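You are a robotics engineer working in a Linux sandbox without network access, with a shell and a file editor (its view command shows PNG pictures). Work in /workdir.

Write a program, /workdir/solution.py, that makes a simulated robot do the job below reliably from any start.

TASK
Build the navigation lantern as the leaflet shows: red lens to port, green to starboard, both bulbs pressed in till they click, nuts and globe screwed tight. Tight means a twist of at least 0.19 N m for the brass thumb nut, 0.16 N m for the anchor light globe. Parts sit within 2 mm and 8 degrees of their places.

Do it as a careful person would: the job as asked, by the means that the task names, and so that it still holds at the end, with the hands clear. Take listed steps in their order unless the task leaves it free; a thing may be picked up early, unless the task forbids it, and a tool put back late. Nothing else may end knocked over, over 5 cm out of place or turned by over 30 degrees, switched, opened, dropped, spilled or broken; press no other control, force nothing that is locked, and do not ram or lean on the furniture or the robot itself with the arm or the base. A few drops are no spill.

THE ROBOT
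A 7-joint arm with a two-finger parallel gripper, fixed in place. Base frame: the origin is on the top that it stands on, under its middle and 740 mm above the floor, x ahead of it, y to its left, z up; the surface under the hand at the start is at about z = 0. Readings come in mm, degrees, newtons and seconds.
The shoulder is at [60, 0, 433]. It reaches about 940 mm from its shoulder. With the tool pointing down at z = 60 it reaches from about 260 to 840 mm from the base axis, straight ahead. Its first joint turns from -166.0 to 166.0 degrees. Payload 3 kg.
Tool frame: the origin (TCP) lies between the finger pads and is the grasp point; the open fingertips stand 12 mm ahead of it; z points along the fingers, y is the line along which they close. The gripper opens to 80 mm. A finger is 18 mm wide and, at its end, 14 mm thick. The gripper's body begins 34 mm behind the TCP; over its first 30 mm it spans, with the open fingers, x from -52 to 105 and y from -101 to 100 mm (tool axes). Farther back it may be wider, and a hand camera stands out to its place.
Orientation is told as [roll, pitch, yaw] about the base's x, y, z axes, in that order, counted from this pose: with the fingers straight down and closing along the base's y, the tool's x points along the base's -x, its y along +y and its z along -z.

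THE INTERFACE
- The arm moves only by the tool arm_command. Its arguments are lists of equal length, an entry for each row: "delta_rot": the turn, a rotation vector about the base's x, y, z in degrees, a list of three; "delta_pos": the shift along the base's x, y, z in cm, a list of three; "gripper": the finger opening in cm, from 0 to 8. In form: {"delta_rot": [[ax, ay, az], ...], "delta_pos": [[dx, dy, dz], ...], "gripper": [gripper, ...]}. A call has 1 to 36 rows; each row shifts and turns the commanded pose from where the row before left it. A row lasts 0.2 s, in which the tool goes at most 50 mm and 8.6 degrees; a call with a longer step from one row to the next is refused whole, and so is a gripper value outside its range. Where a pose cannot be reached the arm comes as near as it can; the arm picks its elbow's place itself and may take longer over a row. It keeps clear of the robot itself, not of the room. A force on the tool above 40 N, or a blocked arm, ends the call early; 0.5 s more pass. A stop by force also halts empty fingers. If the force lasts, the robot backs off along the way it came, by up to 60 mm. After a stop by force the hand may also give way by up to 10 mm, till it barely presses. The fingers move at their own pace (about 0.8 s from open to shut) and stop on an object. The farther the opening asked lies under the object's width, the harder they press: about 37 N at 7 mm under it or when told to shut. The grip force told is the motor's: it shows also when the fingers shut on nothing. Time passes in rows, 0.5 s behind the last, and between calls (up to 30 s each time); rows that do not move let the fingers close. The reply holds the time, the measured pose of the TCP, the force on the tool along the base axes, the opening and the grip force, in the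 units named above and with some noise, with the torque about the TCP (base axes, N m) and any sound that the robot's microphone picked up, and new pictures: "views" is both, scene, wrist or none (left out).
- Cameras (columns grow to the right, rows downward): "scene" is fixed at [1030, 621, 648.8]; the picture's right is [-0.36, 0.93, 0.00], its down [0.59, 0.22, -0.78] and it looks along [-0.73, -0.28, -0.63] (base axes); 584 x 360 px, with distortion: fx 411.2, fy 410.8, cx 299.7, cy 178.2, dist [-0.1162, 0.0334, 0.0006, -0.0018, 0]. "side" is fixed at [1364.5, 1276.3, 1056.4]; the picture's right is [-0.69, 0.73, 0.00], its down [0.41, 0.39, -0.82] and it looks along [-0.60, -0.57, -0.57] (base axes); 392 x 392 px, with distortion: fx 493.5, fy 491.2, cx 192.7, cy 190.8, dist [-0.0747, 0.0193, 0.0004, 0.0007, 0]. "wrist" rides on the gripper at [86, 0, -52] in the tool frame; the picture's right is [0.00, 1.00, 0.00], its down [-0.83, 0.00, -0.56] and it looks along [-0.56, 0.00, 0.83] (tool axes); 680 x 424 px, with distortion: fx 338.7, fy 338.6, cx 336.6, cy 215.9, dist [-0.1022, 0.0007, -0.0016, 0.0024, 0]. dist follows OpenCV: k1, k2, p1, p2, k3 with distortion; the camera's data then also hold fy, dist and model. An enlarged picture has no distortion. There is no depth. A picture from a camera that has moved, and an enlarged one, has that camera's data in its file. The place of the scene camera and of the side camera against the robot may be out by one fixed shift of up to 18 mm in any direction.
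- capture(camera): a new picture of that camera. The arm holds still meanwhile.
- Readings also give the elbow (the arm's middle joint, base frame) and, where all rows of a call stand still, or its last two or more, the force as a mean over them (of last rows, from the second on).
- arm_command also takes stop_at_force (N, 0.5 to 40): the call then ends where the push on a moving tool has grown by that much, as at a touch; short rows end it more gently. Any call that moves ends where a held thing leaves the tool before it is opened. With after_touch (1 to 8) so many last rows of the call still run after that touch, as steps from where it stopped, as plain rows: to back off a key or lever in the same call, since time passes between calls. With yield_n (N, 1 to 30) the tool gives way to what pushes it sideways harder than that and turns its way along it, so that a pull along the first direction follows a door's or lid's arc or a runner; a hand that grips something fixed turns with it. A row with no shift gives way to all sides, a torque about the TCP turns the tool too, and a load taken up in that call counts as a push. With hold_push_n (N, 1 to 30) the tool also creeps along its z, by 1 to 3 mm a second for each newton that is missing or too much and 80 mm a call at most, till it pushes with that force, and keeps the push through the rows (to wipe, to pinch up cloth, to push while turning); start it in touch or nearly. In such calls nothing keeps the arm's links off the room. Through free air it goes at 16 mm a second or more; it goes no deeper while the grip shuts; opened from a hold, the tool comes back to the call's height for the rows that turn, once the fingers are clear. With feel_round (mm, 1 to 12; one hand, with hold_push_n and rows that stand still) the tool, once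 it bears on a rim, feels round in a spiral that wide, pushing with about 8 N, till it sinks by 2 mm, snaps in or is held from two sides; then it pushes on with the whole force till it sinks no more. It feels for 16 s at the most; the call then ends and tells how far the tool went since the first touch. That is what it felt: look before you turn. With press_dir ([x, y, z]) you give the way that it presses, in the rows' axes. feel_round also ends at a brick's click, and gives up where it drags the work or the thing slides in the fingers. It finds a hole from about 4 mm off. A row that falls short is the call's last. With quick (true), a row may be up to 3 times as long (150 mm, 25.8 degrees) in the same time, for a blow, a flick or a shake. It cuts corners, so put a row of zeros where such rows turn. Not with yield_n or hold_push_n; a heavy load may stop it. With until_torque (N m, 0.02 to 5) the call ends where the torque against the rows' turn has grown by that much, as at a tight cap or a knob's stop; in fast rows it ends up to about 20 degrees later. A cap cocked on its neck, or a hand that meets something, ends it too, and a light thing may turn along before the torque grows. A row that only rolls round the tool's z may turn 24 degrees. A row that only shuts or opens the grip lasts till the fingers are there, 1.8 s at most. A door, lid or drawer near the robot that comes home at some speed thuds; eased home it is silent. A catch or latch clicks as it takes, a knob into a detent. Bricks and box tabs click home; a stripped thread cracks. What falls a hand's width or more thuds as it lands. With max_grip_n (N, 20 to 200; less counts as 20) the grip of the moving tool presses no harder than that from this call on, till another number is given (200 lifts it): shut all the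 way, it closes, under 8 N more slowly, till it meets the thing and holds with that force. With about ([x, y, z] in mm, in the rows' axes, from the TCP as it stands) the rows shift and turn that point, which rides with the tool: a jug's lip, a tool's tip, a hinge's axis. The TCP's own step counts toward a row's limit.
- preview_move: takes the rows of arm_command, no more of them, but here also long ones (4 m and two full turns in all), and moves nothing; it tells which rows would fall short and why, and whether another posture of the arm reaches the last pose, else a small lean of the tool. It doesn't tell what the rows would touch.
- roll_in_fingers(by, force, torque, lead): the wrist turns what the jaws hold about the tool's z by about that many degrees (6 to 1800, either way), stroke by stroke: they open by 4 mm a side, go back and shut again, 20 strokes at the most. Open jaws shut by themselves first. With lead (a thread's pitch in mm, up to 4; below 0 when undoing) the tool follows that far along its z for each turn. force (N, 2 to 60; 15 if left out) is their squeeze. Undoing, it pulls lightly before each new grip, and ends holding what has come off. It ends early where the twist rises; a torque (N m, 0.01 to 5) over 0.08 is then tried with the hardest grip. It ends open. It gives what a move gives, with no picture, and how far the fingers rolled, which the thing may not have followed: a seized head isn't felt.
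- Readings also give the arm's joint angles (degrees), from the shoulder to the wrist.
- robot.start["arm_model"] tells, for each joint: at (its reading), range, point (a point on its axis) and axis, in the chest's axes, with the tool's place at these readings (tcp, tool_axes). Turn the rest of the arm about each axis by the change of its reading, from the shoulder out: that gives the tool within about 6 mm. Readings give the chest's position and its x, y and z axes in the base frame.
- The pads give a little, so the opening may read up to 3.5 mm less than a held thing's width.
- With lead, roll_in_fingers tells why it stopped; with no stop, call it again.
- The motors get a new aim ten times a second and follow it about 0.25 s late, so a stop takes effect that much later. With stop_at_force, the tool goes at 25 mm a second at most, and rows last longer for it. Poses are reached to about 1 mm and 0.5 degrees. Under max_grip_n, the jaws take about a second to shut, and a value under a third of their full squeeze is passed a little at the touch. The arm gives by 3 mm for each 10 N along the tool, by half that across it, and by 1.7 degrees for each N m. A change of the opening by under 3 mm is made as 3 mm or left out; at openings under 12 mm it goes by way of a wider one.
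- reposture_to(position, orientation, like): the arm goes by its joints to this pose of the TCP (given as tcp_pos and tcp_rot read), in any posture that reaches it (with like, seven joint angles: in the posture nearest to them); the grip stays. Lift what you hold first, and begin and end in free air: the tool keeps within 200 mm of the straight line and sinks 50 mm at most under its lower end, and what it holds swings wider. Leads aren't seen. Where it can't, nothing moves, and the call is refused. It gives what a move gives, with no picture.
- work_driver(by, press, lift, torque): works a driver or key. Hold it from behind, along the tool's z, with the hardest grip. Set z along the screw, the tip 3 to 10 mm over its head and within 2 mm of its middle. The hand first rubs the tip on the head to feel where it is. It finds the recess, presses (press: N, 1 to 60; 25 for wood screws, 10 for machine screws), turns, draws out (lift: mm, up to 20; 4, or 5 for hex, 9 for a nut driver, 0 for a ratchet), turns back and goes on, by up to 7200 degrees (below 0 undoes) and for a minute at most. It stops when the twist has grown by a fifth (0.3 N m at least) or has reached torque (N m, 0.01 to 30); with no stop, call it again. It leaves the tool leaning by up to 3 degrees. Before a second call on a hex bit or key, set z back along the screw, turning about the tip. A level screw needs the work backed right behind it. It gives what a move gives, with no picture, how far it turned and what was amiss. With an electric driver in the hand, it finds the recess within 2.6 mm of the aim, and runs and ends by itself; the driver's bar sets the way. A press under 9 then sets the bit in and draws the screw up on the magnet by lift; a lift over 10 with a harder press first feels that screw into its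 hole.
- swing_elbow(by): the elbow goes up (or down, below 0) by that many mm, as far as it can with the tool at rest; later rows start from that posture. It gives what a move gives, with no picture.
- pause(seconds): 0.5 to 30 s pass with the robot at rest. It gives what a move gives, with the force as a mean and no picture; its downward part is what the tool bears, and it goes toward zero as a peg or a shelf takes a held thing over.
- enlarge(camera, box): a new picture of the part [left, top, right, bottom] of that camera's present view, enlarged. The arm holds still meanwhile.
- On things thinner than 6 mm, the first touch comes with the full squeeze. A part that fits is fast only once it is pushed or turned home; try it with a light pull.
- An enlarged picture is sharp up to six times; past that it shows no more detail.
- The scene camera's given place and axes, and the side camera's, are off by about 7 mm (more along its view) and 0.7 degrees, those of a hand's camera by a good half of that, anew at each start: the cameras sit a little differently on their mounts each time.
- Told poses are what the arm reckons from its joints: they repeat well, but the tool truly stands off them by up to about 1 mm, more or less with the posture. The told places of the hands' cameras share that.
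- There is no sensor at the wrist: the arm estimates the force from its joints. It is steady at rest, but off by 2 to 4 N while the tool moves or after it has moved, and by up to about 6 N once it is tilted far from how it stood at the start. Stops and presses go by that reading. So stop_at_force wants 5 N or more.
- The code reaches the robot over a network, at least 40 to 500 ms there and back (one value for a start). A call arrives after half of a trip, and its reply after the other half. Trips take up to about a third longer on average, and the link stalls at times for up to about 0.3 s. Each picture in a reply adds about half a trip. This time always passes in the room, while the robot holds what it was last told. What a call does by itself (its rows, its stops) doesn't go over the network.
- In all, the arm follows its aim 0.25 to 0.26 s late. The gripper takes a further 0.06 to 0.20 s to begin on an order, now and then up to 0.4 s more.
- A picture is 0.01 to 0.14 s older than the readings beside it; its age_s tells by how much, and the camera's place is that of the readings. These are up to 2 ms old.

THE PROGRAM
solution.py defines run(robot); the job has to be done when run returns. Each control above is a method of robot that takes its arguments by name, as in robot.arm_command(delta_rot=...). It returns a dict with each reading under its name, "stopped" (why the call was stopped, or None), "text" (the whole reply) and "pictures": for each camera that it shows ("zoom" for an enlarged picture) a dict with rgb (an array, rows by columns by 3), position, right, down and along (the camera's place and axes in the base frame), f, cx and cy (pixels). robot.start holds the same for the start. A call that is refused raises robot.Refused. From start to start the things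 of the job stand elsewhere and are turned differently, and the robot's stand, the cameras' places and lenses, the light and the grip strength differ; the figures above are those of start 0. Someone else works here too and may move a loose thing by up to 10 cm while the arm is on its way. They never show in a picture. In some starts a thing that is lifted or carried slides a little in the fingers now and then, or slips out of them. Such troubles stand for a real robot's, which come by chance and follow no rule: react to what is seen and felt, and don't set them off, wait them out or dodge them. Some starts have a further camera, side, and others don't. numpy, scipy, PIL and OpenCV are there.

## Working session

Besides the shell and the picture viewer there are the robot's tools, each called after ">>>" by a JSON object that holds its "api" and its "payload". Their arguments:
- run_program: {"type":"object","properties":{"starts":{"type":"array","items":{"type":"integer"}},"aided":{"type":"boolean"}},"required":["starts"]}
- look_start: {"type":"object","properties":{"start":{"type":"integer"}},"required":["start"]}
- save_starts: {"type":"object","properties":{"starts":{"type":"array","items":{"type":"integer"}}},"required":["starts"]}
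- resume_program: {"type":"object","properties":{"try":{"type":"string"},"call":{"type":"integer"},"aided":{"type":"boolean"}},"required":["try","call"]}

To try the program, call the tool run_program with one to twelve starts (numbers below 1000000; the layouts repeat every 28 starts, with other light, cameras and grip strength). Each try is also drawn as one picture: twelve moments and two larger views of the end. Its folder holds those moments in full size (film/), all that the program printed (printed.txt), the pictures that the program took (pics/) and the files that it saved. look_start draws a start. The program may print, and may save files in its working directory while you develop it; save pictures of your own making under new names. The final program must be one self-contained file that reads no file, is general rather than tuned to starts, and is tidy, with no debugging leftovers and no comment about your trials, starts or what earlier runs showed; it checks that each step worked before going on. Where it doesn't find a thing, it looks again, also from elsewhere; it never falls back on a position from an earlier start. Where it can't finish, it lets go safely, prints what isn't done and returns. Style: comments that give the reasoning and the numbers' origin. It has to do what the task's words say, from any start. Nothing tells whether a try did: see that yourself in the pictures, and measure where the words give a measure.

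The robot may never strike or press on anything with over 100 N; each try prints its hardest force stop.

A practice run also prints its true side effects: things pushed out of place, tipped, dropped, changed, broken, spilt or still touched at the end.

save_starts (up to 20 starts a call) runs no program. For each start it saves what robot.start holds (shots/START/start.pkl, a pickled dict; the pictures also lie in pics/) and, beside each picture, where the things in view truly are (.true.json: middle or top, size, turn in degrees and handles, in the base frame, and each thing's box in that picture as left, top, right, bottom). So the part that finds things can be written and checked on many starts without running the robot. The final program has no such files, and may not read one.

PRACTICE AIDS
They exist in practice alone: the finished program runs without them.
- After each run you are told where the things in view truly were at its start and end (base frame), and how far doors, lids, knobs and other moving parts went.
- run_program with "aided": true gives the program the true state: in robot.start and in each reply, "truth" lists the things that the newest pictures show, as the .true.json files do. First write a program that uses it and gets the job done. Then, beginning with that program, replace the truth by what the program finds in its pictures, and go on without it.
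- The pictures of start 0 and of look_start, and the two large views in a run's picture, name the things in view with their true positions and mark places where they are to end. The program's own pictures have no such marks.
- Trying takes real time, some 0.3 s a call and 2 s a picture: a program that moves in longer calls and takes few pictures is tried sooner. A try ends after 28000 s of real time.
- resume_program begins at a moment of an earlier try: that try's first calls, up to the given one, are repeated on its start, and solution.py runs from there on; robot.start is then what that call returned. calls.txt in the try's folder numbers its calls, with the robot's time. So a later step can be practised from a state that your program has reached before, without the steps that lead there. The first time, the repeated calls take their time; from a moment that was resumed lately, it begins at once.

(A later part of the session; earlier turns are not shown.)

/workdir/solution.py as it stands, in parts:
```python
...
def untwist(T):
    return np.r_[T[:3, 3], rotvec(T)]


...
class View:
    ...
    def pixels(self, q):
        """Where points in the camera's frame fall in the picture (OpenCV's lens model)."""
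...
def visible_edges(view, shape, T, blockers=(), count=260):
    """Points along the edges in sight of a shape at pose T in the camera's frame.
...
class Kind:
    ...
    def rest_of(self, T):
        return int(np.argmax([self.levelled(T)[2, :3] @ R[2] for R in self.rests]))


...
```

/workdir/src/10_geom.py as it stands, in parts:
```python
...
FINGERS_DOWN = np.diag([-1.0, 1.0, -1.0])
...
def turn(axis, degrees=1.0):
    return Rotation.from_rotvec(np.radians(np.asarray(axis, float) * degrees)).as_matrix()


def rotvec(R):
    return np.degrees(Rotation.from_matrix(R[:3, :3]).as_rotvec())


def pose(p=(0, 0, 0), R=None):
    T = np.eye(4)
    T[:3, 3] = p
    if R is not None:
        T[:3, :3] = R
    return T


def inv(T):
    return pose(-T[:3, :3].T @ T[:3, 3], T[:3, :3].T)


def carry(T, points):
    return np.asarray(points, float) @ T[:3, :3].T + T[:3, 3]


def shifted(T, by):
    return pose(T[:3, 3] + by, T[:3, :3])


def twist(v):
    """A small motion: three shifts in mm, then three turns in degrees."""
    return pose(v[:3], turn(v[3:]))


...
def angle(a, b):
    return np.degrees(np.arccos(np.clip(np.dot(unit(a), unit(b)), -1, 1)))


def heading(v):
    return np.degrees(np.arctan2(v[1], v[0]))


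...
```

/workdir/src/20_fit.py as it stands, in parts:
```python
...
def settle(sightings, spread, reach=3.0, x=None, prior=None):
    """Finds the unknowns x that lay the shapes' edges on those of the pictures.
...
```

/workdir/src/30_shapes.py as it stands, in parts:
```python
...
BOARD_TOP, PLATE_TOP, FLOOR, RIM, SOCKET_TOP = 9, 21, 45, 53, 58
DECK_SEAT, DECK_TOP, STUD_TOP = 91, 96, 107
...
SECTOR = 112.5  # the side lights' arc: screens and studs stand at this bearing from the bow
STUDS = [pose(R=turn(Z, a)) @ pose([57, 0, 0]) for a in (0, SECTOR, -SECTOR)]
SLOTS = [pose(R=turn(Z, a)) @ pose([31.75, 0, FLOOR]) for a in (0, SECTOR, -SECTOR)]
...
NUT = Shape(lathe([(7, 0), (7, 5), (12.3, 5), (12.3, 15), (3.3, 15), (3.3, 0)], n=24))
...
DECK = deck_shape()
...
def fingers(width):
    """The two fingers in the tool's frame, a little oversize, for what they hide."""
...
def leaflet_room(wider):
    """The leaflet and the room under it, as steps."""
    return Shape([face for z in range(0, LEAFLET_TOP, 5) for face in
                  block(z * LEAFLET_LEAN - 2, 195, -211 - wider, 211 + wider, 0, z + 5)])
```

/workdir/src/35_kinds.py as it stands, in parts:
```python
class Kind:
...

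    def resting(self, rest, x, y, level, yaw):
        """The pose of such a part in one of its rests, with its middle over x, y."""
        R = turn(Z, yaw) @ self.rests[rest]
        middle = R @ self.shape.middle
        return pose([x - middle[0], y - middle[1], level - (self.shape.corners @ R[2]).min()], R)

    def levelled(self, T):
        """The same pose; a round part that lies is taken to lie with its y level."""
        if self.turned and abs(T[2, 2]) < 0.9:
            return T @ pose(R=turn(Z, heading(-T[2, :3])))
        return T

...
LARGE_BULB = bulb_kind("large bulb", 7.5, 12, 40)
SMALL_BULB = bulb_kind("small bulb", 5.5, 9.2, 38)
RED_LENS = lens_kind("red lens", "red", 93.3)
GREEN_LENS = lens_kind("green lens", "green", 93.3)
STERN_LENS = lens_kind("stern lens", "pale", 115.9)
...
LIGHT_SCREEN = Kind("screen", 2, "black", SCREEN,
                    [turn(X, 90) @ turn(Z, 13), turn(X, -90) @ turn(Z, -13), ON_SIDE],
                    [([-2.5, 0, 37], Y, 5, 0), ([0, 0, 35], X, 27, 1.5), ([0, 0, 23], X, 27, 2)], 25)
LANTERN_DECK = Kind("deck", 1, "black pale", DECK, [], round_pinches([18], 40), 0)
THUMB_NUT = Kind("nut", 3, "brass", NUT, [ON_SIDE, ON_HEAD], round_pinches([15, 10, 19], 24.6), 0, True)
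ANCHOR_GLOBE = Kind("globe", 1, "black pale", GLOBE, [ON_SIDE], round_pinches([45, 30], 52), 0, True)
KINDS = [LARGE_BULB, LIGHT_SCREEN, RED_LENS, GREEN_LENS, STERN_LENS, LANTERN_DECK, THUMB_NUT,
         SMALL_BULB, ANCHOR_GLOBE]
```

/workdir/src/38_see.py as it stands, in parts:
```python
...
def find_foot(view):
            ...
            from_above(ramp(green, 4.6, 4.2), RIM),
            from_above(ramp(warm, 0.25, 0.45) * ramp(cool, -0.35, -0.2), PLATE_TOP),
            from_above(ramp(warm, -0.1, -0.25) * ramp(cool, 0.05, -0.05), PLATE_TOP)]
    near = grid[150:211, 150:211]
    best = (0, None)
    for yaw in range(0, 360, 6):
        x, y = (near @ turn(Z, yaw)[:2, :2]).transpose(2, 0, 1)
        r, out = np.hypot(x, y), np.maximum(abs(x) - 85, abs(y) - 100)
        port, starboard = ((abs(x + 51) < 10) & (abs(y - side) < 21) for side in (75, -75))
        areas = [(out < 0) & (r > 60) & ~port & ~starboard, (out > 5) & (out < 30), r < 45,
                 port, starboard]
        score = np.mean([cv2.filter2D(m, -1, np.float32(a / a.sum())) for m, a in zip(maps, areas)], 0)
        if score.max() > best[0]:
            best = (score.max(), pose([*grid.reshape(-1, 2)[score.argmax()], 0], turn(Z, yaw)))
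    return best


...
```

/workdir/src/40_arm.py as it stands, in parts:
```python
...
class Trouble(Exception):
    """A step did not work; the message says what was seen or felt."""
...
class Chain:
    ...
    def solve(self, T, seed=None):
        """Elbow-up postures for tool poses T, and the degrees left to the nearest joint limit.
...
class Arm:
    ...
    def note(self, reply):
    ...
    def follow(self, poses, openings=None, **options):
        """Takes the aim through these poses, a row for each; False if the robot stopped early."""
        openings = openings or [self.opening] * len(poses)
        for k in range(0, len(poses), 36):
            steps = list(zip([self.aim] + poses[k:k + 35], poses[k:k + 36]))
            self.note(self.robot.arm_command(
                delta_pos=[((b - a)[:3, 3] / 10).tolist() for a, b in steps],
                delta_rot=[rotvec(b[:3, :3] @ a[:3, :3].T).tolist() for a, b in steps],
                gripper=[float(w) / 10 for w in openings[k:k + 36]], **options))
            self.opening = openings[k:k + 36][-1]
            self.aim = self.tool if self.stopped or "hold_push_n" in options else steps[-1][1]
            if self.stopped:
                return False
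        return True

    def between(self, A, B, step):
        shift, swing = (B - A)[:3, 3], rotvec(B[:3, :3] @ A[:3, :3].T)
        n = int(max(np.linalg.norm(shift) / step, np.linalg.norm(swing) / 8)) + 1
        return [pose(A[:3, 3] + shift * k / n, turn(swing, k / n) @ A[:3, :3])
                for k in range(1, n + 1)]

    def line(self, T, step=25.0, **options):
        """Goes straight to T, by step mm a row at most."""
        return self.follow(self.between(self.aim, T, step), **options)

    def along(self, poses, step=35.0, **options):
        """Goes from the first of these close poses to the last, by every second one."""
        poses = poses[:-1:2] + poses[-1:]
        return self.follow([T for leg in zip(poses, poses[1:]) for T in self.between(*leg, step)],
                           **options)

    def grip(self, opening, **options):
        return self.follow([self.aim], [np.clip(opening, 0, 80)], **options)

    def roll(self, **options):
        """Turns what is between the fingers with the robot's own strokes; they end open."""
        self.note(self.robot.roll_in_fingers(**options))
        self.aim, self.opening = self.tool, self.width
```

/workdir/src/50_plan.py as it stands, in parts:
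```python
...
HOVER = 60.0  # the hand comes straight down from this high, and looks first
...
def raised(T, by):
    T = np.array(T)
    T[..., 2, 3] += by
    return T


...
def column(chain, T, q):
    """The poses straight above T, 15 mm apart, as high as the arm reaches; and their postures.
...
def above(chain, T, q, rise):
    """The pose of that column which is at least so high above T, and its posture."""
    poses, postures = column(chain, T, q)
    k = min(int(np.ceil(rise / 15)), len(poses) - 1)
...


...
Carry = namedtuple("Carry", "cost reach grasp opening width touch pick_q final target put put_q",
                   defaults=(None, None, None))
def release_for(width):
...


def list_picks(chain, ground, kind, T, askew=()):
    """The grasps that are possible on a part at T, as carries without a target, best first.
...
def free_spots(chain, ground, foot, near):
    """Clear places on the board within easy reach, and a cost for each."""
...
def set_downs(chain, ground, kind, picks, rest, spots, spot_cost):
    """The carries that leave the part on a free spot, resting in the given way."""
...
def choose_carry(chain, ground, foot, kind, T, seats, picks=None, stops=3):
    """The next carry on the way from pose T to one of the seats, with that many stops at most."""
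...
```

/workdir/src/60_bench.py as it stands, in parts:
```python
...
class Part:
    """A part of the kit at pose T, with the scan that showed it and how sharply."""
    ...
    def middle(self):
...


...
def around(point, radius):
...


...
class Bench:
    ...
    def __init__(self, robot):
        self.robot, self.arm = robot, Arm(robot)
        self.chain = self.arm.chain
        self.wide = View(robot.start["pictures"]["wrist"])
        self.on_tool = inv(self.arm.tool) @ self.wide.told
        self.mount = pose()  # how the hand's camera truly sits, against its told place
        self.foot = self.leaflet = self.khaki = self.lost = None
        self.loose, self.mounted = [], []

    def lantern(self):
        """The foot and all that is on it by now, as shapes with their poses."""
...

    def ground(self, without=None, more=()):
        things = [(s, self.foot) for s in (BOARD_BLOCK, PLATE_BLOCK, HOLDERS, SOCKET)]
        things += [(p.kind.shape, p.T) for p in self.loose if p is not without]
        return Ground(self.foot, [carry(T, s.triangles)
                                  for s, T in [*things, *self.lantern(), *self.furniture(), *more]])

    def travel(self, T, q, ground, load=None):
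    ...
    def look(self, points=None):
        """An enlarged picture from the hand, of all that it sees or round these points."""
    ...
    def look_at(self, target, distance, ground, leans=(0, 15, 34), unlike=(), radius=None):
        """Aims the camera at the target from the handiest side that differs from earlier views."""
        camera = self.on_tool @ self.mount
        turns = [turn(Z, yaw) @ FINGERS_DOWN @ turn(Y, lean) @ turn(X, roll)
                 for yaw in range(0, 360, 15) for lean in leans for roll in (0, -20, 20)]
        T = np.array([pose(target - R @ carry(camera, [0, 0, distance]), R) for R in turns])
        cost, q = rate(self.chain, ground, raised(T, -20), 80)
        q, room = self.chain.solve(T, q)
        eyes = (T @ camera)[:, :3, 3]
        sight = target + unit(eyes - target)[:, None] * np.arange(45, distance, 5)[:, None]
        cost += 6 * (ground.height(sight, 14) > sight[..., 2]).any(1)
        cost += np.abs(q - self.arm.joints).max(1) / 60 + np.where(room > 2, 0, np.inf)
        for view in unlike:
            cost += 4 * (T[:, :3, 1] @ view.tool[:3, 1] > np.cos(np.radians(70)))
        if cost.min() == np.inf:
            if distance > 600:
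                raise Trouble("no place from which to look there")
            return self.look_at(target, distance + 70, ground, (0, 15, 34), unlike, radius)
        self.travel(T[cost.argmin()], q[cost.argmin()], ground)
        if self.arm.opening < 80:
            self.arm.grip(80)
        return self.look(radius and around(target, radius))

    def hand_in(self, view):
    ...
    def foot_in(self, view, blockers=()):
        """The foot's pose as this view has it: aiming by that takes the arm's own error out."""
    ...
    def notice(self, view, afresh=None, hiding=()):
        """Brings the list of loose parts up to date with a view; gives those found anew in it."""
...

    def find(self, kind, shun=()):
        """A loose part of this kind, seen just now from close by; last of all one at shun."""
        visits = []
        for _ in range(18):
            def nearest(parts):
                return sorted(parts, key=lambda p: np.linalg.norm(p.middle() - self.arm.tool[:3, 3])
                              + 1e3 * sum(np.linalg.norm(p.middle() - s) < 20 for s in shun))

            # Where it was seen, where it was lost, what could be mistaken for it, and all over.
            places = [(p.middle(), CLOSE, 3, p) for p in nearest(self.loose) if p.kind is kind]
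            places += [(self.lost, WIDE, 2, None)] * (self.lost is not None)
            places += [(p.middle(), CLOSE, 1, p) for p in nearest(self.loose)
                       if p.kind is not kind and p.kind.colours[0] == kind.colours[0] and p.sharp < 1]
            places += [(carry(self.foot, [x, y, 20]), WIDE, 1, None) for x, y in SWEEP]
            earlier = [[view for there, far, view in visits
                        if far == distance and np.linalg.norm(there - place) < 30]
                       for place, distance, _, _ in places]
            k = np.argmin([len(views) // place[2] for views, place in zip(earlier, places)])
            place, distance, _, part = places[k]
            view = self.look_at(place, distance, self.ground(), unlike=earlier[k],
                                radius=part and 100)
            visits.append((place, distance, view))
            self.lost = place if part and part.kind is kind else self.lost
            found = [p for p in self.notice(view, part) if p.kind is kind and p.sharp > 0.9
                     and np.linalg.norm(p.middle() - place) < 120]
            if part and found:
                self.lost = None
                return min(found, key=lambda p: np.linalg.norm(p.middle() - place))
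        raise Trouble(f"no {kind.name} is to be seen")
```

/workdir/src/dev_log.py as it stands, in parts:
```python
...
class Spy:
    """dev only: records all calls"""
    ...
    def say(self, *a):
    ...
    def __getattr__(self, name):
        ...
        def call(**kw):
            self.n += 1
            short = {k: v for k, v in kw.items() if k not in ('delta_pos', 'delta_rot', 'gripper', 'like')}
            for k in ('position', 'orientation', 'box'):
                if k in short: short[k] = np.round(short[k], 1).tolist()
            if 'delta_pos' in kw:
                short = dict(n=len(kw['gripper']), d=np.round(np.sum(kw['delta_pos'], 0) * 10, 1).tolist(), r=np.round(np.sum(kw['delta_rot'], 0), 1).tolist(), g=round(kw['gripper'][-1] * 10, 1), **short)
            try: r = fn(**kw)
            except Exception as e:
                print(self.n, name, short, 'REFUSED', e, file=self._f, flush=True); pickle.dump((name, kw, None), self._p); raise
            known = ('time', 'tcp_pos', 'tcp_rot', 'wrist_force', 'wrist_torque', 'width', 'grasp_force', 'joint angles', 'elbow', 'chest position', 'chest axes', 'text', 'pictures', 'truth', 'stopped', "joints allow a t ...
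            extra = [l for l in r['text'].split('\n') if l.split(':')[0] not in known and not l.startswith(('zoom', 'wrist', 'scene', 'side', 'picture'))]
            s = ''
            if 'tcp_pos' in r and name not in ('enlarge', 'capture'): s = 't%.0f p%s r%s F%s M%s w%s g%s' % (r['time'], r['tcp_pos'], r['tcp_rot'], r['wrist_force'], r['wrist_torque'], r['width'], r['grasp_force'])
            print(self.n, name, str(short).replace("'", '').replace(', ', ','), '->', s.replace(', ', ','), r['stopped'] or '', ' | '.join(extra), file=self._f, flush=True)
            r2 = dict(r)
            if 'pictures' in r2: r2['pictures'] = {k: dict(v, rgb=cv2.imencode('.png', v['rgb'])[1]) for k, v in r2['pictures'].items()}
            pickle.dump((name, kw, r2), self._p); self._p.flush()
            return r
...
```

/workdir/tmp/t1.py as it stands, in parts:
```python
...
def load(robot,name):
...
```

```bash
cd /workdir && cat > src/70_hand.py <<'EOF'
# ---------------------------------------------------------------------------------------------
# Taking parts, carrying them and putting them in
# ---------------------------------------------------------------------------------------------

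GRIP = 30  # N: enough to push a part home, and short of the full squeeze
TOUCH = 8  # N: twice what the force reading errs while the arm moves


def apart(A, B, point=(0, 0, 0)):
    """How far two poses carry a point apart, and by how many degrees they differ."""
    return np.linalg.norm(carry(A, point) - carry(B, point)), np.linalg.norm(rotvec(inv(A) @ B))


def near(A, B, mm, degrees, point=(0, 0, 0)):
    return np.less(apart(A, B, point), (mm, degrees)).all()


class Hand(Bench):
    """Moves parts. held is the part in the fingers, with its pose in the tool's frame.

    A planner takes the ground, a kind, its pose and the possible picks, and gives a carry or None.
    """

    def __init__(self, robot):
        super().__init__(robot)
        self.held, self.held_width = None, 0.0

    def toward(self, seats):
        return lambda ground, kind, T, picks: choose_carry(self.chain, ground, self.foot, kind, T,
                                                           seats, picks)

    def away_from(self, point, distance):
        def planner(ground, kind, T, picks):
            spots, cost = free_spots(self.chain, ground, self.foot, carry(T, kind.shape.middle))
            cost = cost + 10 * (np.linalg.norm((spots - point)[:, :2], axis=1) < distance)
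            return next((option for rest in range(len(kind.rests)) for option in
                         set_downs(self.chain, ground, kind, picks, rest, spots, cost)), None)
        return planner

    def plan(self, part, planner, without=()):
        """A carry for a loose part, by a square grasp if there is one, and not one that failed."""
        ground = self.ground([part, *without])
        for askew in ((), (-15, 15, -30, 30, -45, 45)):
            picks = [p for p in list_picks(self.chain, ground, part.kind, part.T, askew)
                     if not any(near(part.T @ p.reach, T, 8, 20) for T in self.failed)]
            plan = picks and planner(ground, part.kind, part.T, picks)
            if plan:
                return plan
        return None

    def rise(self, by=HOVER):
        arm = self.arm
        if not arm.along(column(self.chain, arm.aim, arm.joints)[0][:int(by / 15) + 1], 20):
            raise Trouble(f"stopped on the way up: {arm.stopped}")

    def sink(self, T, q, slow, force=TOUCH):
        """Comes straight down to T, slowly for the last few mm; False if it touched on the way."""
        arm = self.arm
        way = [U for U in column(self.chain, T, q)[0][:0:-1]
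               if T[2, 3] + slow < U[2, 3] < arm.aim[2, 3] - 5]
        # The arm stops a quarter of a second late: at 1.5 mm a row that adds only 6 N.
        poses = arm.legs([arm.aim, *way, raised(T, slow)], 5) + arm.between(raised(T, slow), T, 1.5)
        return arm.follow(poses, stop_at_force=force)

    def approach(self, part, planner, plan):
        """Brings the hand over a part and looks again; gives the part and the carry for it."""
        kind = part.kind
        for _ in range(4):
            self.travel(*above(self.chain, part.T @ plan.reach, plan.pick_q, HOVER), self.ground())
            self.open_wide()
            former, self.lost = part, part.middle()
            found = self.notice(self.look(around(former.middle(), kind.shape.radius + 25)), former)
            if former in self.loose:
                return former, plan
            found = [p for p in found if p.kind is kind and apart(p.T, former.T, kind.shape.middle)[0] < 30]
            if not found:
                break
            part = found[0]
            if kind.turned:
                part.T = part.T @ pose(R=turn(Z, heading((inv(part.T) @ former.T)[:3, 0])))
            if near(part.T, former.T, 3, 6, kind.shape.middle):
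                return part, plan
            part.T = kind.levelled(part.T)
            plan = self.plan(part, planner)
            if plan is None:
                break
        raise Trouble(f"the {kind.name} is no longer as it was seen")

    def take(self, part, planner, plan):
        """Grips a loose part and lifts it; gives the carry."""
        arm = self.arm
        part, plan = self.approach(part, planner, plan)
        reach = part.T @ plan.reach
        self.failed.append(reach)
        arm.grip(plan.opening)
        self.sink(raised(reach, -1.5 * plan.touch), plan.pick_q, 6 if plan.touch else 1)
        if arm.tool[2, 3] - reach[2, 3] > 3 or arm.short:
            raise Trouble(f"the hand was stopped on its way down to the {part.kind.name}")
        arm.grip(0, max_grip_n=GRIP)
        if abs(arm.width - plan.width) > 3:
            arm.grip(plan.opening)
            raise Trouble(f"the fingers did not shut on the {part.kind.name}")
        self.failed.pop()
        self.loose.remove(part)
        self.held, self.held_width, self.lost = Part(part.kind, inv(plan.grasp)), arm.width, None
        self.rise()
        return plan

    def holding(self):
        return self.held is not None and self.arm.width > max(2, 0.6 * self.held_width)

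    def still_held(self):
        if not self.holding():
            raise Trouble(f"the {self.held.kind.name} has left the fingers")

    def inspect(self):
        """Measures how the held part sits in the fingers."""
        self.still_held()
        shape, T = self.held.kind.shape, self.held.T
        view = self.look(around(carry(self.arm.tool @ T, shape.middle), shape.radius + 5))

        def fit(start, spread, reach):
            sighting = self.sighting(view, shape, lambda x: view.tool @ twist(x) @ start)
            x = settle([sighting], spread, reach)
            return twist(x) @ start, sighting.support * min(1, sighting.seen / 60)

        # The pads centre the part and square it; it is free to slide along them and to swing.
        best = fit(T, [2, 0.7, 1, 0.3, 2, 1], 3)
        if best[1] < 0.8:
            down = -view.tool[2, :3] * (1, 0, 1)
            slid = max((fit(pose(down * by, turn(Y, swing)) @ T, [3, 0.7, 3, 1, 6, 3], 5)
                        for by in (0, 4, 8) for swing in range(-24, 25, 12)), key=lambda f: f[1])
            if slid[1] > best[1] + 0.12:
                best = slid
        if best[1] > 0.55:
            self.held.T = best[0]
        return best[1]

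    def replan(self, planner):
        """A carry for the held part as it sits in the fingers now."""
        kind, grasp = self.held.kind, inv(self.held.T)
        final = angle(grasp[:3, 2], -Z) < 30 and kind.fits(grasp, self.held_width)
        pick = Carry(0, grasp, grasp, 0, self.held_width, False, self.arm.joints, final)
        state = self.ground(), kind, self.arm.aim @ self.held.T, [pick]
        plan = planner(*state) or self.away_from(self.foot[:3, 3], 0)(*state)
        if plan is None:
            raise Trouble(f"no place to put the {kind.name} down")
        return plan

    def bring(self, planner, plan):
        """Carries the held part over its target; gives the carry as it stands by then."""
        kind, ground = self.held.kind, self.ground()
        self.inspect()
        for _ in range(4):
            if plan is None or not near(inv(plan.grasp), self.held.T, 4, 6):
                plan = self.replan(planner)
            # Its lower end stays 14 mm over all that is near its way down.
            cloud = carry(plan.target, kind.cloud)
            rise = ground.height(cloud, 14).max() + 14 - cloud[:, 2].min()
            self.travel(*above(self.chain, plan.put, plan.put_q, max(rise, 30)), ground,
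                        carry(self.held.T, kind.cloud[::4]))
            self.inspect()
            if near(inv(plan.grasp), self.held.T, 4, 6):
                return plan
        raise Trouble(f"the {kind.name} keeps sliding in the fingers")

    def let_go(self):
        self.arm.grip(release_for(self.held_width))
        self.held = None

    def set_down(self, plan):
        """Lowers the held part till it touches the board, and leaves it there."""
        arm, kind = self.arm, self.held.kind
        tool = plan.target @ inv(self.held.T) if plan.target[2, 2] > 0.9 else plan.put
        self.sink(raised(tool, -4), plan.put_q, 9, 6)
        self.still_held()
        if arm.tool[2, 3] - tool[2, 3] > 5:
            raise Trouble(f"the {kind.name} met something above the board")
        self.let_go()
        self.loose.append(Part(kind, plan.target))
        self.rise()

    def make_room(self, part, planner):
        """Sets aside the neighbour that keeps the hand from a part, the tallest first."""
        others = [p for p in self.loose if 0 < np.linalg.norm(p.middle() - part.middle()) < 230]
        others.sort(key=lambda p: -p.middle()[2])
        aside = self.away_from(part.middle(), 230)
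        for other in others if self.plan(part, planner, others) else []:
            plan = self.plan(other, aside)
            if plan and (other is others[-1] or self.plan(part, planner, [other])):
                return self.set_down(self.bring(aside, self.take(other, aside, plan)))
        self.failed.append(pose(part.middle()))
        raise Trouble(f"the hand can't get at the {part.kind.name}")

    def fetch(self, kind, seats):
        """Brings a part of this kind over one of the seats, held so that it can go in."""
        planner = self.toward(seats)
        for _ in range(7):
            part = self.find(kind)
            plan = self.plan(part, planner)
            if plan is None:
                self.make_room(part, planner)
                continue
            plan = self.bring(planner, self.take(part, planner, plan))
            if plan.final:
                return plan
            self.set_down(plan)
        raise Trouble(f"the {kind.name} never came to stand where it can be taken")

    def steer(self, T):
        """Comes down to T till the arm reads it within 0.3 mm sideways; gives the aim's offset.

        The joints stick a little, and come to rest otherwise after each small move up and down.
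        """
        arm, offset = self.arm, np.zeros(3)
        for _ in range(4):
            miss = (arm.tool - T)[:3, 3] * (1, 1, 0)
            if np.linalg.norm(miss) < 0.3:
                break
            offset -= 0.5 * miss
            arm.follow([shifted(T, offset + 4 * Z), shifted(T, offset + 2 * Z), shifted(T, offset)])
        return offset

    def put_in(self, plan, entry, home, feel=False):
        """Lowers the held part into its seat; gives the tool's pose for the part fully home.

        The part meets the seat's rim entry mm above that pose, and is in when under home mm.
        With feel, it has to be felt held from the sides as well.
        """
        arm, kind, top = self.arm, self.held.kind, self.arm.aim[2, 3]
        for _ in range(3):
            foot = self.foot_in(self.look(), [(kind.shape, arm.tool @ self.held.T)])
            tool = foot @ inv(self.foot) @ plan.target @ inv(self.held.T)
            over, offset = raised(tool, entry + 3), 0
            arm.line(raised(tool, top - tool[2, 3]))
            if arm.line(over, 5, stop_at_force=TOUCH):
                offset = self.steer(over)
                arm.line(shifted(tool, offset - 3 * Z), 1.5, stop_at_force=TOUCH)
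            felt = not feel
            for _ in range(3):
                self.still_held()
                height = arm.tool[2, 3] - tool[2, 3]
                if height < home and felt:
                    return shifted(arm.tool, -height * Z)
                arm.follow([arm.aim] * 2, hold_push_n=TOUCH, feel_round=2.5)
                felt = felt or "sank" in (arm.stopped or "")
                if arm.tool[2, 3] - tool[2, 3] > max(home, height - 1.5):
                    break
            arm.line(raised(arm.aim, top - arm.aim[2, 3]), 10)
            self.inspect()
        raise Trouble(f"the {kind.name} does not go into its place")

    def recover(self):
        """After a trouble: frees the hand, and sets down what it still holds."""
        arm = self.arm
        if self.held and not self.holding():
            self.held, self.lost = None, np.r_[arm.tool[:2, 3], 20]
        if arm.aim[2, 3] < STUD_TOP + HOVER:
            self.rise()
        if self.held:
            self.notice(self.look(), hiding=[(self.held.kind.shape, arm.tool @ self.held.T)])
            aside = self.away_from(arm.tool[:3, 3], 50)
            self.set_down(self.bring(aside, None))
EOF
cat > src/80_job.py <<'EOF'
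# ---------------------------------------------------------------------------------------------
# The leaflet's steps
# ---------------------------------------------------------------------------------------------

# The task asks for 0.19 and 0.16 N m, and the torque reading errs by up to 0.1 N m.
TWIST = 0.35
NUT_PITCH, GLOBE_PITCH = 1.0, 3.0
# The seventh joint turns from -209 to 119 degrees: a stroke uses most of that.
STROKE_FROM, STROKE = -185.0, 280.0


def any_way_round(T):
    return [T @ pose(R=turn(Z, a)) for a in range(0, 360, 15)]


class Job(Hand):
    """Seats are given in the foot's frame."""

    def attempt(self, action, *arguments):
        """Does something, and after a trouble clears up and begins it again."""
        for left in range(5, -1, -1):
            try:
                self.recover() if left < 5 else None
                return action(*arguments)
            except Trouble as trouble:
                print(f"{trouble}")
                if not left:
                    raise

    def leave(self, plan):
        """Lets go of a part that is in its seat, and counts it to the lantern."""
        part = Part(self.held.kind, plan.target)
        self.let_go()
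        self.mounted.append(part)
        self.rise(45)
        return part

    def sits(self, part):
        """Looks at a part on the lantern: how far it is from its seat, in mm and degrees."""
        shape = part.kind.shape
        view = self.look(around(part.middle(), shape.radius + 12))
        others = [(s, T) for s, T in self.lantern() if T is not part.T]
        T, support = max((self.fit([view], shape, raised(part.T, by), [1, 1, 2, 2, 2, 2], 3, others)
                          for by in (0, 4, 8)), key=lambda f: f[1])
        return T, support

    def slot_in(self, kind, seat, entry, home):
        plan = self.fetch(kind, self.foot @ seat[None])
        self.put_in(plan, entry, home)
        self.sits(self.leave(plan))

    def press_in(self, kind, seat):
        """Sets a bulb into its socket and presses it, harder each time, till it clicks."""
        arm = self.arm
        plan = self.fetch(kind, self.foot @ any_way_round(seat))
        arm.sounds.clear()
        home = self.put_in(plan, 13, 8)
        for force in (24, 30, 37):
            if "snap" in arm.sounds:
                break
            # The arm gives by 0.3 mm to the newton, so the aim has to lie that far under the seat.
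            arm.line(raised(home, -0.3 * force - 3), 1, stop_at_force=force, max_grip_n=force + 8)
            if not arm.stopped:
                arm.line(raised(arm.tool, 0.3 * arm.force[2]))
            self.still_held()
        if "snap" not in arm.sounds:
            raise Trouble(f"the {kind.name} does not click")
        self.sits(self.leave(plan))

    def over(self, point, opening):
        """Goes above a point on the lantern with the fingers straight down, and looks at it.

        The wrist is wound back for a stroke. Gives the view.
        """
        ground = self.ground()
        T = np.array(any_way_round(pose(carry(self.foot, point), FINGERS_DOWN)))
        q, room = self.chain.solve(raised(T, 30))
        best = np.argmin(abs(q[:, 6] - STROKE_FROM - 100) + 1e3 * (room < 0))
        self.travel(raised(T[best], 30), q[best], ground)
        self.arm.grip(opening)
        return self.look()

    def nut_gap(self, view, stud):
        """How far a nut stands above the deck, and the deck's pose, as this view has them."""
        deck = self.foot_in(view) @ pose([0, 0, DECK_SEAT])
        fits = []
        for gap in (0, 2.5, 5, 7.5):
            def nut(x):
                return deck @ twist(x[:6]) @ stud @ pose([0, 0, DECK_TOP - DECK_SEAT + gap + x[6]])

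            sightings = [self.sighting(view, DECK, lambda x: deck @ twist(x[:6]), [(NUT, nut(np.zeros(7)))]),
                         self.sighting(view, NUT, nut)]
            x = settle(sightings, [0.5, 0.5, 0.7, 1, 1, 0.5, 2], 3)
            fits.append((sightings[1].support, gap + x[6], deck @ twist(x[:6])))
        support, gap, deck = max(fits, key=lambda f: f[0])
        return support, gap, deck

    def onto_nut(self, stud):
        """Measures a nut's gap and lowers the open fingers round it; gives the gap."""
        arm = self.arm
        # From 17 mm over the deck the pads cover the knurl all the way down the stud.
        point = stud[:3, 3] + (DECK_TOP + 17) * Z
        support, gap, deck = self.nut_gap(self.over(point, 60), stud)
        if support < 0.6:
            raise Trouble("no nut is to be seen on the stud")
        return gap, pose(carry(deck, point - DECK_SEAT * Z), arm.aim[:3, :3])

    def stroke(self, T, pitch, opening):
        """Winds the open hand back, grips, bears down by the stroke's share of the pitch, turns."""
        arm = self.arm
        back = STROKE_FROM - arm.joints[6] + heading((inv(T) @ arm.aim)[:3, 0])

        def rolled(start, by, sunk):
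            # A row that only rolls may turn 24 degrees.
            n = int(abs(by) / 23) + 1
            return [raised(T, -sunk) @ pose(R=turn(Z, start + by * k / n)) for k in range(1, n + 1)]

        sunk = pitch * STROKE / 360
        now = heading((inv(T) @ arm.aim)[:3, 0])
        wind = rolled(now, STROKE_FROM - arm.joints[6], 0)
        poses = [raised(arm.aim, T[2, 3] - arm.aim[2, 3])] + wind + [wind[-1], raised(wind[-1], -sunk)]
        poses += rolled(back, STROKE, sunk)
        poses.append(poses[-1])
        shut = len(poses) - len(wind) - 2
        if not arm.follow(poses, [opening] * (1 + len(wind)) + [0] * shut + [opening], max_grip_n=20):
            arm.grip(opening)
            return False
        return True

    def run_down(self, stud):
        """Spins a nut down to just over the deck: tightened alone, it would tip the deck."""
        for _ in range(6):
            gap, T = self.onto_nut(stud)
            if gap < 1.4:
                return
            self.arm.grip(34)
            if not self.arm.line(T, 5, stop_at_force=TOUCH):
                raise Trouble("the fingers don't get round the nut")
            for _ in range(round((gap - 0.8) / (NUT_PITCH * STROKE / 360))):
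                if not self.stroke(T, NUT_PITCH, 34):
                    break
        raise Trouble("the nut does not run down its stud")

    def start_nut(self, stud):
        plan = self.fetch(THUMB_NUT, self.foot @ any_way_round(raised(stud, DECK_TOP)))
        self.put_in(plan, 11, 10, feel=True)
        self.leave(plan)

    def tighten_nut(self, stud):
        arm, firm = self.arm, False
        for _ in range(5):
            gap, T = self.onto_nut(stud)
            if firm and gap < 0.8:
                return
            arm.grip(34, max_grip_n=200)
            if not arm.line(T, 5, stop_at_force=TOUCH):
                raise Trouble("the fingers don't get round the nut")
            firm = arm.tighten(360 * max(gap, 0) / NUT_PITCH + 360, NUT_PITCH, TWIST)
        raise Trouble("the nut does not get tight")

    def start_globe(self):
        plan = self.fetch(ANCHOR_GLOBE, self.foot @ any_way_round(pose([0, 0, DECK_TOP])))
        self.put_in(plan, 13, 11, feel=True)
        self.leave(plan)

    def tighten_globe(self):
        arm, globe, firm = self.arm, self.mounted[-1], False
        for _ in range(5):
            self.over([0, 0, DECK_TOP + 55], 80)
            T, support = self.sits(globe)
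            gap = (T - globe.T)[2, 3]
            if firm and gap < 2:
                return
            arm.grip(64, max_grip_n=200)
            if not arm.line(pose(carry(T, [0, 0, 45]), arm.aim[:3, :3]), 5, stop_at_force=TOUCH):
                raise Trouble("the fingers don't get round the globe")
            firm = arm.tighten(360 * max(gap, 0) / GLOBE_PITCH + 360, GLOBE_PITCH, TWIST)
        raise Trouble("the globe does not get tight")

    def steps(self):
        """What the leaflet shows, in its order."""
        def lens(bearing):
            return pose([0, 0, FLOOR], turn(Z, bearing))

        places = ("bow", "port", "starboard")
        slot = RIM - FLOOR, 4
        yield "find the lantern's foot and its parts", self.orient
        yield "press the large bulb in", self.press_in, LARGE_BULB, pose([0, 0, FLOOR])
        yield "set the port screen in", self.slot_in, LIGHT_SCREEN, SLOTS[1], *slot
        yield "set the starboard screen in", self.slot_in, LIGHT_SCREEN, SLOTS[2], *slot
        yield "set the red lens in to port", self.slot_in, RED_LENS, lens(SECTOR / 2), *slot
        yield "set the green lens in to starboard", self.slot_in, GREEN_LENS, lens(-SECTOR / 2), *slot
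        yield "set the stern lens in", self.slot_in, STERN_LENS, lens(180), *slot
        yield "put the deck on", self.slot_in, LANTERN_DECK, pose([0, 0, DECK_SEAT]), 16, 3
        for place, stud in zip(places, STUDS):
            yield f"put the {place} nut on", self.start_nut, stud
            yield f"run the {place} nut down", self.run_down, stud
        for again in ("", " again, as the deck has settled"):
            for place, stud in zip(places, STUDS):
                yield f"tighten the {place} nut{again}", self.tighten_nut, stud
        yield "press the small bulb in", self.press_in, SMALL_BULB, pose([0, 0, DECK_TOP])
        yield "put the globe on", self.start_globe
        yield "screw the globe tight", self.tighten_globe
EOF
cat > src/90_run.py <<'EOF'
def run(robot):
    job = Job(robot)
    steps = list(job.steps())
    try:
        while steps:
            job.attempt(*steps[0][1:])
            print("Done:", steps.pop(0)[0])
    except Trouble:
        print("Not done:", "; ".join(step[0] for step in steps))
    try:
        job.recover()
        job.rise(150)
    except Trouble as trouble:
        print(trouble)
EOF
python - <<'EOF'
p='/workdir/src/40_arm.py'; s=open(p).read()
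s=s.replace('''    def along(self, poses, step=35.0, **options):
        """Goes from the first of these close poses to the last, by every second one."""
        poses = poses[:-1:2] + poses[-1:]
        return self.follow([T for leg in zip(poses, poses[1:]) for T in self.between(*leg, step)],
                           **options)
''','''    def legs(self, poses, step):
        return [T for leg in zip(poses, poses[1:]) for T in self.between(*leg, step)]

    def along(self, poses, step=35.0):
        """Goes from the first of these close poses to the last, by every second one."""
        return self.follow(self.legs(poses[:-1:2] + poses[-1:], step))
''')
s=s.replace('''    def roll(self, **options):
        """Turns what is between the fingers with the robot's own strokes; they end open."""
        self.note(self.robot.roll_in_fingers(**options))
        self.aim, self.opening = self.tool, self.width
''','''    def tighten(self, by, pitch, torque):
        """Screws what is between the fingers in; True if the twist rose. The fingers end open."""
        self.note(self.robot.roll_in_fingers(by=float(min(by, 1800)), lead=pitch, force=30,
                                             torque=torque))
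        self.aim, self.opening = self.tool, self.width
        return any(words in (self.stopped or "") for words in ("torque asked", "too hard"))
''')
open(p,'w').write(s)
p='/workdir/src/60_bench.py'; s=open(p).read()
s=s.replace('''        self.loose, self.mounted = [], []
''','''        self.loose, self.mounted = [], []
        self.failed = []  # tool poses in which a part could not be taken
''')
s=s.replace("def ground(self, without=None, more=()):","def ground(self, without=(), more=()):").replace("for p in self.loose if p is not without]","for p in self.loose if p not in without]")
s=s.replace('''        if self.arm.opening < 80:
            self.arm.grip(80)
        return self.look(radius and around(target, radius))
''','''        self.open_wide()
        return self.look(radius and around(target, radius))

    def open_wide(self):
        if self.arm.opening < 80:
            self.arm.grip(80)
''')
s=s.replace('''    def find(self, kind, shun=()):
        """A loose part of this kind, seen just now from close by; last of all one at shun."""''','''    def find(self, kind):
        """A loose part of this kind, seen just now from close by; last, one that gave trouble."""''')
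s=s.replace("+ 1e3 * sum(np.linalg.norm(p.middle() - s) < 20 for s in shun))","+ 500 * sum(np.linalg.norm(p.middle() - T[:3, 3]) < 30 for T in self.failed))")
open(p,'w').write(s)
p='/workdir/src/35_kinds.py'; s=open(p).read()
s=s.replace('''    def resting(self''','''    def fits(self, G, width):
        """Whether a grasp G is close to one that can put the part in its place."""
        same = self.grasps[self.final & (abs(self.widths - width) < 3)]
        return ((np.linalg.norm(same[:, :3, 3] - G[:3, 3], axis=1) < 9)
                & (same[:, :3, 2] @ G[:3, 2] > np.cos(np.radians(12)))).any()

    def resting(self''')
open(p,'w').write(s)
p='/workdir/src/70_hand.py'; s=open(p).read()
s=s.replace("final = angle(grasp[:3, 2], -Z) < 30 and kind.fits(grasp, self.held_width)","final = kind.fits(grasp, self.held_width)")
open(p,'w').write(s)
EOF
grep -n "def between" -A6 src/40_arm.py
```

```text
133:    def between(self, A, B, step):
134-        shift, swing = (B - A)[:3, 3], rotvec(B[:3, :3] @ A[:3, :3].T)
135-        n = int(max(np.linalg.norm(shift) / step, np.linalg.norm(swing) / 8)) + 1
136-        return [pose(A[:3, 3] + shift * k / n, turn(swing, k / n) @ A[:3, :3])
137-                for k in range(1, n + 1)]
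138-
139-    def line(self, T, step=25.0, **options):
```

```bash
cd /workdir && python - <<'EOF'
p='/workdir/src/40_arm.py'; s=open(p).read()
s=s.replace('''            self.note(self.robot.arm_command(
                delta_pos=[((b - a)[:3, 3] / 10).tolist() for a, b in steps],
                delta_rot=[rotvec(b[:3, :3] @ a[:3, :3].T).tolist() for a, b in steps],
                gripper=[float(w) / 10 for w in openings[k:k + 36]], **options))
''','''            self.note(self.robot.arm_command(
                delta_pos=[((b - a)[:3, 3] / 10).tolist() for a, b in steps],
                delta_rot=[rotvec(b[:3, :3] @ a[:3, :3].T).tolist() for a, b in steps],
                gripper=[float(w) / 10 for w in openings[k:k + 36]], **options))
''')
open(p,'w').write(s)
p='/workdir/src/80_job.py'; s=open(p).read()
s=s.replace('''        for left in range(5, -1, -1):
            try:
                self.recover() if left < 5 else None
                return action(*arguments)
            except Trouble as trouble:
                print(f"{trouble}")
                if not left:
                    raise
''','''        for tries in range(6):
            try:
                if tries:
                    self.recover()
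                action(*arguments)
                return True
            except (Trouble, self.robot.Refused) as trouble:
                print("Trouble:", trouble)
        return False
''')
s=s.replace('''        """Goes above a point on the lantern with the fingers straight down, and looks at it.

        The wrist is wound back for a stroke. Gives the view.
        """
        ground = self.ground()
        T = np.array(any_way_round(pose(carry(self.foot, point), FINGERS_DOWN)))
        q, room = self.chain.solve(raised(T, 30))
        best = np.argmin(abs(q[:, 6] - STROKE_FROM - 100) + 1e3 * (room < 0))
        self.travel(raised(T[best], 30), q[best], ground)
        self.arm.grip(opening)
        return self.look()
''','''        """Goes 30 mm above a point on the lantern, with the fingers straight down."""
        T = np.array(any_way_round(pose(carry(self.foot, point) + 30 * Z, FINGERS_DOWN)))
        q, room = self.chain.solve(T)
        best = np.argmin(abs(q - self.arm.joints).max(1) + 100 * np.maximum(0, 5 - room))
        self.travel(T[best], q[best], self.ground())
        self.open_wide()
''').replace("def over(self, point, opening):","def over(self, point):")
s=s.replace('''        support, gap, deck = self.nut_gap(self.over(point, 60), stud)
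''','''        self.over(point)
        support, gap, deck = self.nut_gap(stud)
''').replace("def nut_gap(self, view, stud):","def nut_gap(self, stud):").replace('''        deck = self.foot_in(view) @ pose([0, 0, DECK_SEAT])
        fits = []''','''        deck = self.foot_in(self.look()) @ pose([0, 0, DECK_SEAT])
        view = self.look(np.vstack([around(carry(deck @ stud, [0, 0, 12]), 25), around(deck[:3, 3], 45)]))
        fits = []''').replace("self.over([0, 0, DECK_TOP + 55], 80)","self.over([0, 0, DECK_TOP + 65])")
open(p,'w').write(s)
open('/workdir/src/90_run.py','w').write('''def run(robot):
    job = Job(robot)
    steps = list(job.steps())
    while steps and job.attempt(*steps[0][1:]):
        print("Done:", steps.pop(0)[0])
    if steps:
        print("Not done:", "; ".join(step[0] for step in steps))
    job.attempt(job.withdraw)
''')
p='/workdir/src/70_hand.py'; s=open(p).read()
s+='''
    def withdraw(self):
        self.recover()
        self.rise(150)
'''
open(p,'w').write(s)
EOF
cat > tmp/hooks.py <<'EOF'
# dev hooks: logging, overlays, state save/restore
import os
def _overlay(view,items,gam=0.6):
    im=(255*(view.rgb/255.)**gam).astype(np.uint8)[...,::-1].copy()
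    for shape,T in items:
        Tc=inv(view.camera)@T
        try: P,al,rim=visible_edges(view,shape,Tc,count=250)
        except Exception: continue
        for (u,v),r in zip(view.pixels(carry(Tc,P)),rim): im[int(round(v)),int(round(u))]=(0,0,255) if r else (255,255,0)
    return im
def _snap(b,name,items): cv2.imwrite('o%04d_%s.jpg'%(b.robot.n,name.replace(' ','_')),_overlay(b.last,items),[1,92])
def _wrap(cls,name):
    def deco(f):
        old=getattr(cls,name); setattr(cls,name,lambda self,*a,**k: f(old,self,*a,**k))
    return deco
def _f(v): return str(np.round(v,1).tolist()).replace(' ','')
@_wrap(Bench,'look')
def _(old,b,*a,**k): b.last=old(b,*a,**k); return b.last
@_wrap(Bench,'notice')
def _(old,b,view,*a,**k):
    t=time.process_time(); was=list(b.loose); r=old(b,view,*a,**k); last,b.last=b.last,view
    b.robot.say('notice %.1fs'%(time.process_time()-t),['%s r%d %s s%.1f'%(p.kind.name,p.kind.rest_of(p.T),_f(p.middle()),p.sharp) for p in r],'gone',[p.kind.name for p in was if p not in b.loose])
    _snap(b,'notice%d'%(id(view)%997),[(p.kind.shape,p.T) for p in b.loose]); b.last=last; return r
@_wrap(Bench,'foot_in')
def _(old,b,view,*a):
    F=old(b,view,*a); b.robot.say('foot',np.round(untwist(inv(b.foot)@F),2)); return F
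@_wrap(Hand,'plan')
def _(old,b,part,*a):
    t=time.process_time(); c=old(b,part,*a)
    b.robot.say('plan %.1fs'%(time.process_time()-t),part.kind.name,c and 'cost %.1f final %s w%.0f o%.0f T%d tilt %.0f>%.0f to %s r%d'%(c.cost,c.final,c.width,c.opening,c.touch,angle((part.T@c.reach)[:3,2],-Z),angle(c.put[:3,2],-Z),_f(c.target[:3,3]),part.kind.rest_of(c.target))); return c
@_wrap(Hand,'replan')
def _(old,b,*a):
    c=old(b,*a); b.robot.say('REPLAN',c.final,_f(c.target[:3,3])); return c
@_wrap(Hand,'inspect')
def _(old,b):
    T=b.held.T; s=old(b); b.robot.say('inhand',b.held.kind.name,'%.2f'%s,np.round(untwist(b.held.T@inv(T)),1),'w',b.arm.width)
    _snap(b,'hand',[(b.held.kind.shape,b.last.tool@b.held.T)]); return s
@_wrap(Hand,'put_in')
def _(old,b,*a,**k):
    n=b.robot.n; T=old(b,*a,**k); b.robot.say('put_in',b.held.kind.name,'height %.1f'%(b.arm.tool-T)[2,3],'calls',b.robot.n-n); return T
@_wrap(Job,'sits')
def _(old,b,part):
    r=old(b,part); b.robot.say('sits',part.kind.name,'%.2f'%r[1],np.round(untwist(inv(part.T)@r[0]),1)); _snap(b,'sits',[(part.kind.shape,r[0])]); return r
@_wrap(Job,'nut_gap')
def _(old,b,stud):
    r=old(b,stud); b.robot.say('gap %.2f sup %.2f'%(r[1],r[0]),np.round(untwist(inv(b.foot)@r[2]),1)); _snap(b,'gap',[(DECK,r[2]),(NUT,r[2]@stud@pose([0,0,5+r[1]]))]); return r
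_print=print
def print(*a,**k):
    _print(*a,**k)
    if 'file' not in k and SPY: SPY[0].say('>>',*a)
SPY=[]
def save_state(b,k):
    pk=lambda L:[(p.kind.name,p.T,p.sharp) for p in L]
    st=dict(mount=b.mount,foot=b.foot,leaf=b.leaflet[1],khaki=b.khaki,on_tool=b.on_tool,aim=b.arm.aim,opening=b.arm.opening,loose=pk(b.loose),mounted=pk(b.mounted),call=b.robot.n,k=k,start=b.robot.start0)
    pickle.dump(st,open('state%02d.pkl'%k,'wb')); b.robot.say('STATE',k,'call',b.robot.n)
def load_state(robot,path):
    st=pickle.load(open(path,'rb')); now=robot.start; robot.start=robot.start0=st['start']; b=Job(robot); b.arm.note(now); robot.n=st['call']; K={k.name:k for k in KINDS}
    b.mount,b.foot,b.khaki,b.on_tool,b.arm.aim,b.arm.opening=[st[k] for k in('mount','foot','khaki','on_tool','aim','opening')]; b.leaflet=leaflet_room(3),st['leaf']
    b.loose,b.mounted=[[Part(K[n],T,None,s) for n,T,s in st[x]] for x in('loose','mounted')]
    return b,st['k']
def dev_run(robot,stop=99,resume=None,skip=(),then=None):
    robot=Spy(robot); SPY.append(robot); robot.start0=dict(robot.start,pictures={'wrist':robot.start['pictures']['wrist']}) if not resume else None; t0=time.time()
    job,k=load_state(robot,resume) if resume else (Job(robot),0)
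    steps=list(job.steps())
    while k<min(stop,len(steps)):
        if k not in skip:
            if not job.attempt(*steps[k][1:]): print('NOT DONE',k,steps[k][0]); break
            robot.say('DONE',k,steps[k][0],'t%.0f real %.0f'%(job.arm.reply['time'],time.time()-t0))
        k+=1; save_state(job,k)
    else: print('reached',k,'t%.0f real %.0f calls %d'%(job.arm.reply['time'],time.time()-t0,robot.n))
    if then: then(job)
    job.attempt(job.withdraw)
EOF
cat > build.py <<'EOF'
import sys,glob
# python build.py -> final; python build.py "dev_run(robot, stop=3)" -> dev build
main=sys.argv[1] if len(sys.argv)>1 else None
files=sorted(glob.glob('/workdir/src/[0-9]*.py'))
if main: files+=['/workdir/src/dev_log.py','/workdir/tmp/hooks.py']+sys.argv[2:]
text='\n\n\n'.join(open(f).read().strip('\n') for f in files)+'\n'
if main: text+='def run(robot):\n    '+main+'\n'
open('/workdir/solution.py','w').write(text); compile(text,'solution.py','exec')
print(len(text.split('\n')),'lines')
EOF
python build.py "dev_run(robot, stop=3)" && python -m pyflakes solution.py 2>&1 | head
```

```text
2095 lines
python3.13: No module named pyflakes
```

>>> {"api": "run_program", "payload": {"starts": [0,3]}}

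```text
start 0: the program ran to its end; ended at 232 s after 103 calls; force stops 0; side effects: none; picture: runs/023_start0/film.png
truly, at the start (base frame, mm): light screen middle [323.0, 419.0, 32.0], turned 44.0 degrees; light screen middle [545.0, 281.0, 32.0], turned -17.0 degrees; red side lens middle [690.0, 367.0, 32.0], turned 104.0 degrees; white stern lens middle [700.0, 300.0, 32.0], turned -71.0 degrees; green side lens middle [501.0, 441.0, 32.0], turned -69.0 degrees; lantern deck middle [195.0, 231.0, 18.0], turned 180.0 degrees; large lantern bulb middle [426.0, 162.0, 21.0], turned 0.0 degrees; small lantern bulb middle [236.0, 324.0, 18.0], turned -94.0 degrees; brass thumb nut middle [166.0, 343.0, 17.0], turned 10.0 degrees; brass thumb nut middle [261.0, 379.0, 17.0], turned -147.0 degrees; brass thumb nut middle [92.0, 408.0, 17.0], turned 131.0 degrees; anchor light globe middle [13.0, 364.0, 37.0], turned -106.0 degrees; lantern foot middle [395.0, 280.0, 58.0], turned 180.0 degrees; lantern kit board middle [395.0, 305.0, 9.0], turned 180.0 degrees
truly, at the end (base frame, mm): light screen middle [323.0, 419.0, 32.0], turned 44.0 degrees; light screen middle [424.0, 292.0, 68.0], turned 23.0 degrees; red side lens middle [690.0, 367.0, 32.0], turned 104.0 degrees; white stern lens middle [700.0, 300.0, 32.0], turned -71.0 degrees; green side lens middle [501.0, 441.0, 32.0], turned -69.0 degrees; lantern deck middle [195.0, 231.0, 18.0], turned 180.0 degrees; large lantern bulb middle [395.0, 280.0, 65.0], turned -61.0 degrees; small lantern bulb middle [234.0, 324.0, 18.0], turned 176.0 degrees; brass thumb nut middle [166.0, 343.0, 17.0], turned 10.0 degrees; brass thumb nut middle [261.0, 379.0, 17.0], turned -147.0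 degrees; brass thumb nut middle [92.0, 408.0, 17.0], turned 131.0 degrees; anchor light globe middle [13.0, 364.0, 37.0], turned -106.0 degrees; lantern foot middle [395.0, 280.0, 58.0], turned 180.0 degrees; lantern kit board middle [395.0, 305.0, 9.0], turned 180.0 degrees; lantern leaflet middle [410.0, 17.0, 133.0], turned -179.0 degrees
Trouble: the large bulb is no longer as it was seen
reached 3 t226 real 372 calls 101

start 3: the program ran to its end; ended at 216 s after 106 calls; force stops 0; side effects: none; picture: runs/023_start3/film.png
truly, at the start (base frame, mm): light screen middle [184.0, -152.0, 32.0], turned 62.0 degrees; light screen middle [452.0, -96.0, 32.0], turned -72.0 degrees; red side lens middle [164.0, 102.0, 32.0], turned -122.0 degrees; white stern lens middle [318.0, 170.0, 32.0], turned -59.0 degrees; green side lens middle [188.0, -70.0, 32.0], turned -144.0 degrees; lantern deck middle [369.0, -405.0, 18.0], turned -90.0 degrees; large lantern bulb middle [307.0, 19.0, 21.0], turned 56.0 degrees; small lantern bulb middle [275.0, -359.0, 18.0], turned 65.0 degrees; brass thumb nut middle [180.0, -377.0, 17.0], turned 178.0 degrees; brass thumb nut middle [164.0, -505.0, 17.0], turned 111.0 degrees; brass thumb nut middle [210.0, -471.0, 17.0], turned -90.0 degrees; anchor light globe middle [277.0, -521.0, 37.0], turned -173.0 degrees; lantern leaflet middle [593.0, -238.0, 133.0], turned -90.0 degrees; lantern foot middle [320.0, -205.0, 58.0], turned -90.0 degrees; lantern kit board middle [295.0, -205.0, 9.0], turned -90.0 degrees
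truly, at the end (base frame, mm): light screen middle [308.0, -176.0, 68.0], turned 112.0 degrees; light screen middle [452.0, -96.0, 32.0], turned -72.0 degrees; red side lens middle [164.0, 102.0, 32.0], turned -122.0 degrees; white stern lens middle [318.0, 170.0, 32.0], turned -59.0 degrees; green side lens middle [188.0, -70.0, 32.0], turned -144.0 degrees; lantern deck middle [369.0, -405.0, 18.0], turned -90.0 degrees; large lantern bulb middle [320.0, -205.0, 65.0], turned -101.0 degrees; small lantern bulb middle [276.0, -360.0, 18.0], turned -24.0 degrees; brass thumb nut middle [180.0, -377.0, 17.0], turned 178.0 degrees; brass thumb nut middle [164.0, -505.0, 17.0], turned 111.0 degrees; brass thumb nut middle [210.0, -471.0, 17.0], turned -90.0 degrees; anchor light globe middle [277.0, -521.0, 37.0], turned -173.0 degrees; lantern foot middle [320.0, -205.0, 58.0], turned -90.0 degrees; lantern kit board middle [295.0, -205.0, 9.0], turned -90.0 degrees; lantern leaflet middle [593.0, -238.0, 133.0], turned -90.0 degrees
reached 3 t211 real 336 calls 104
```

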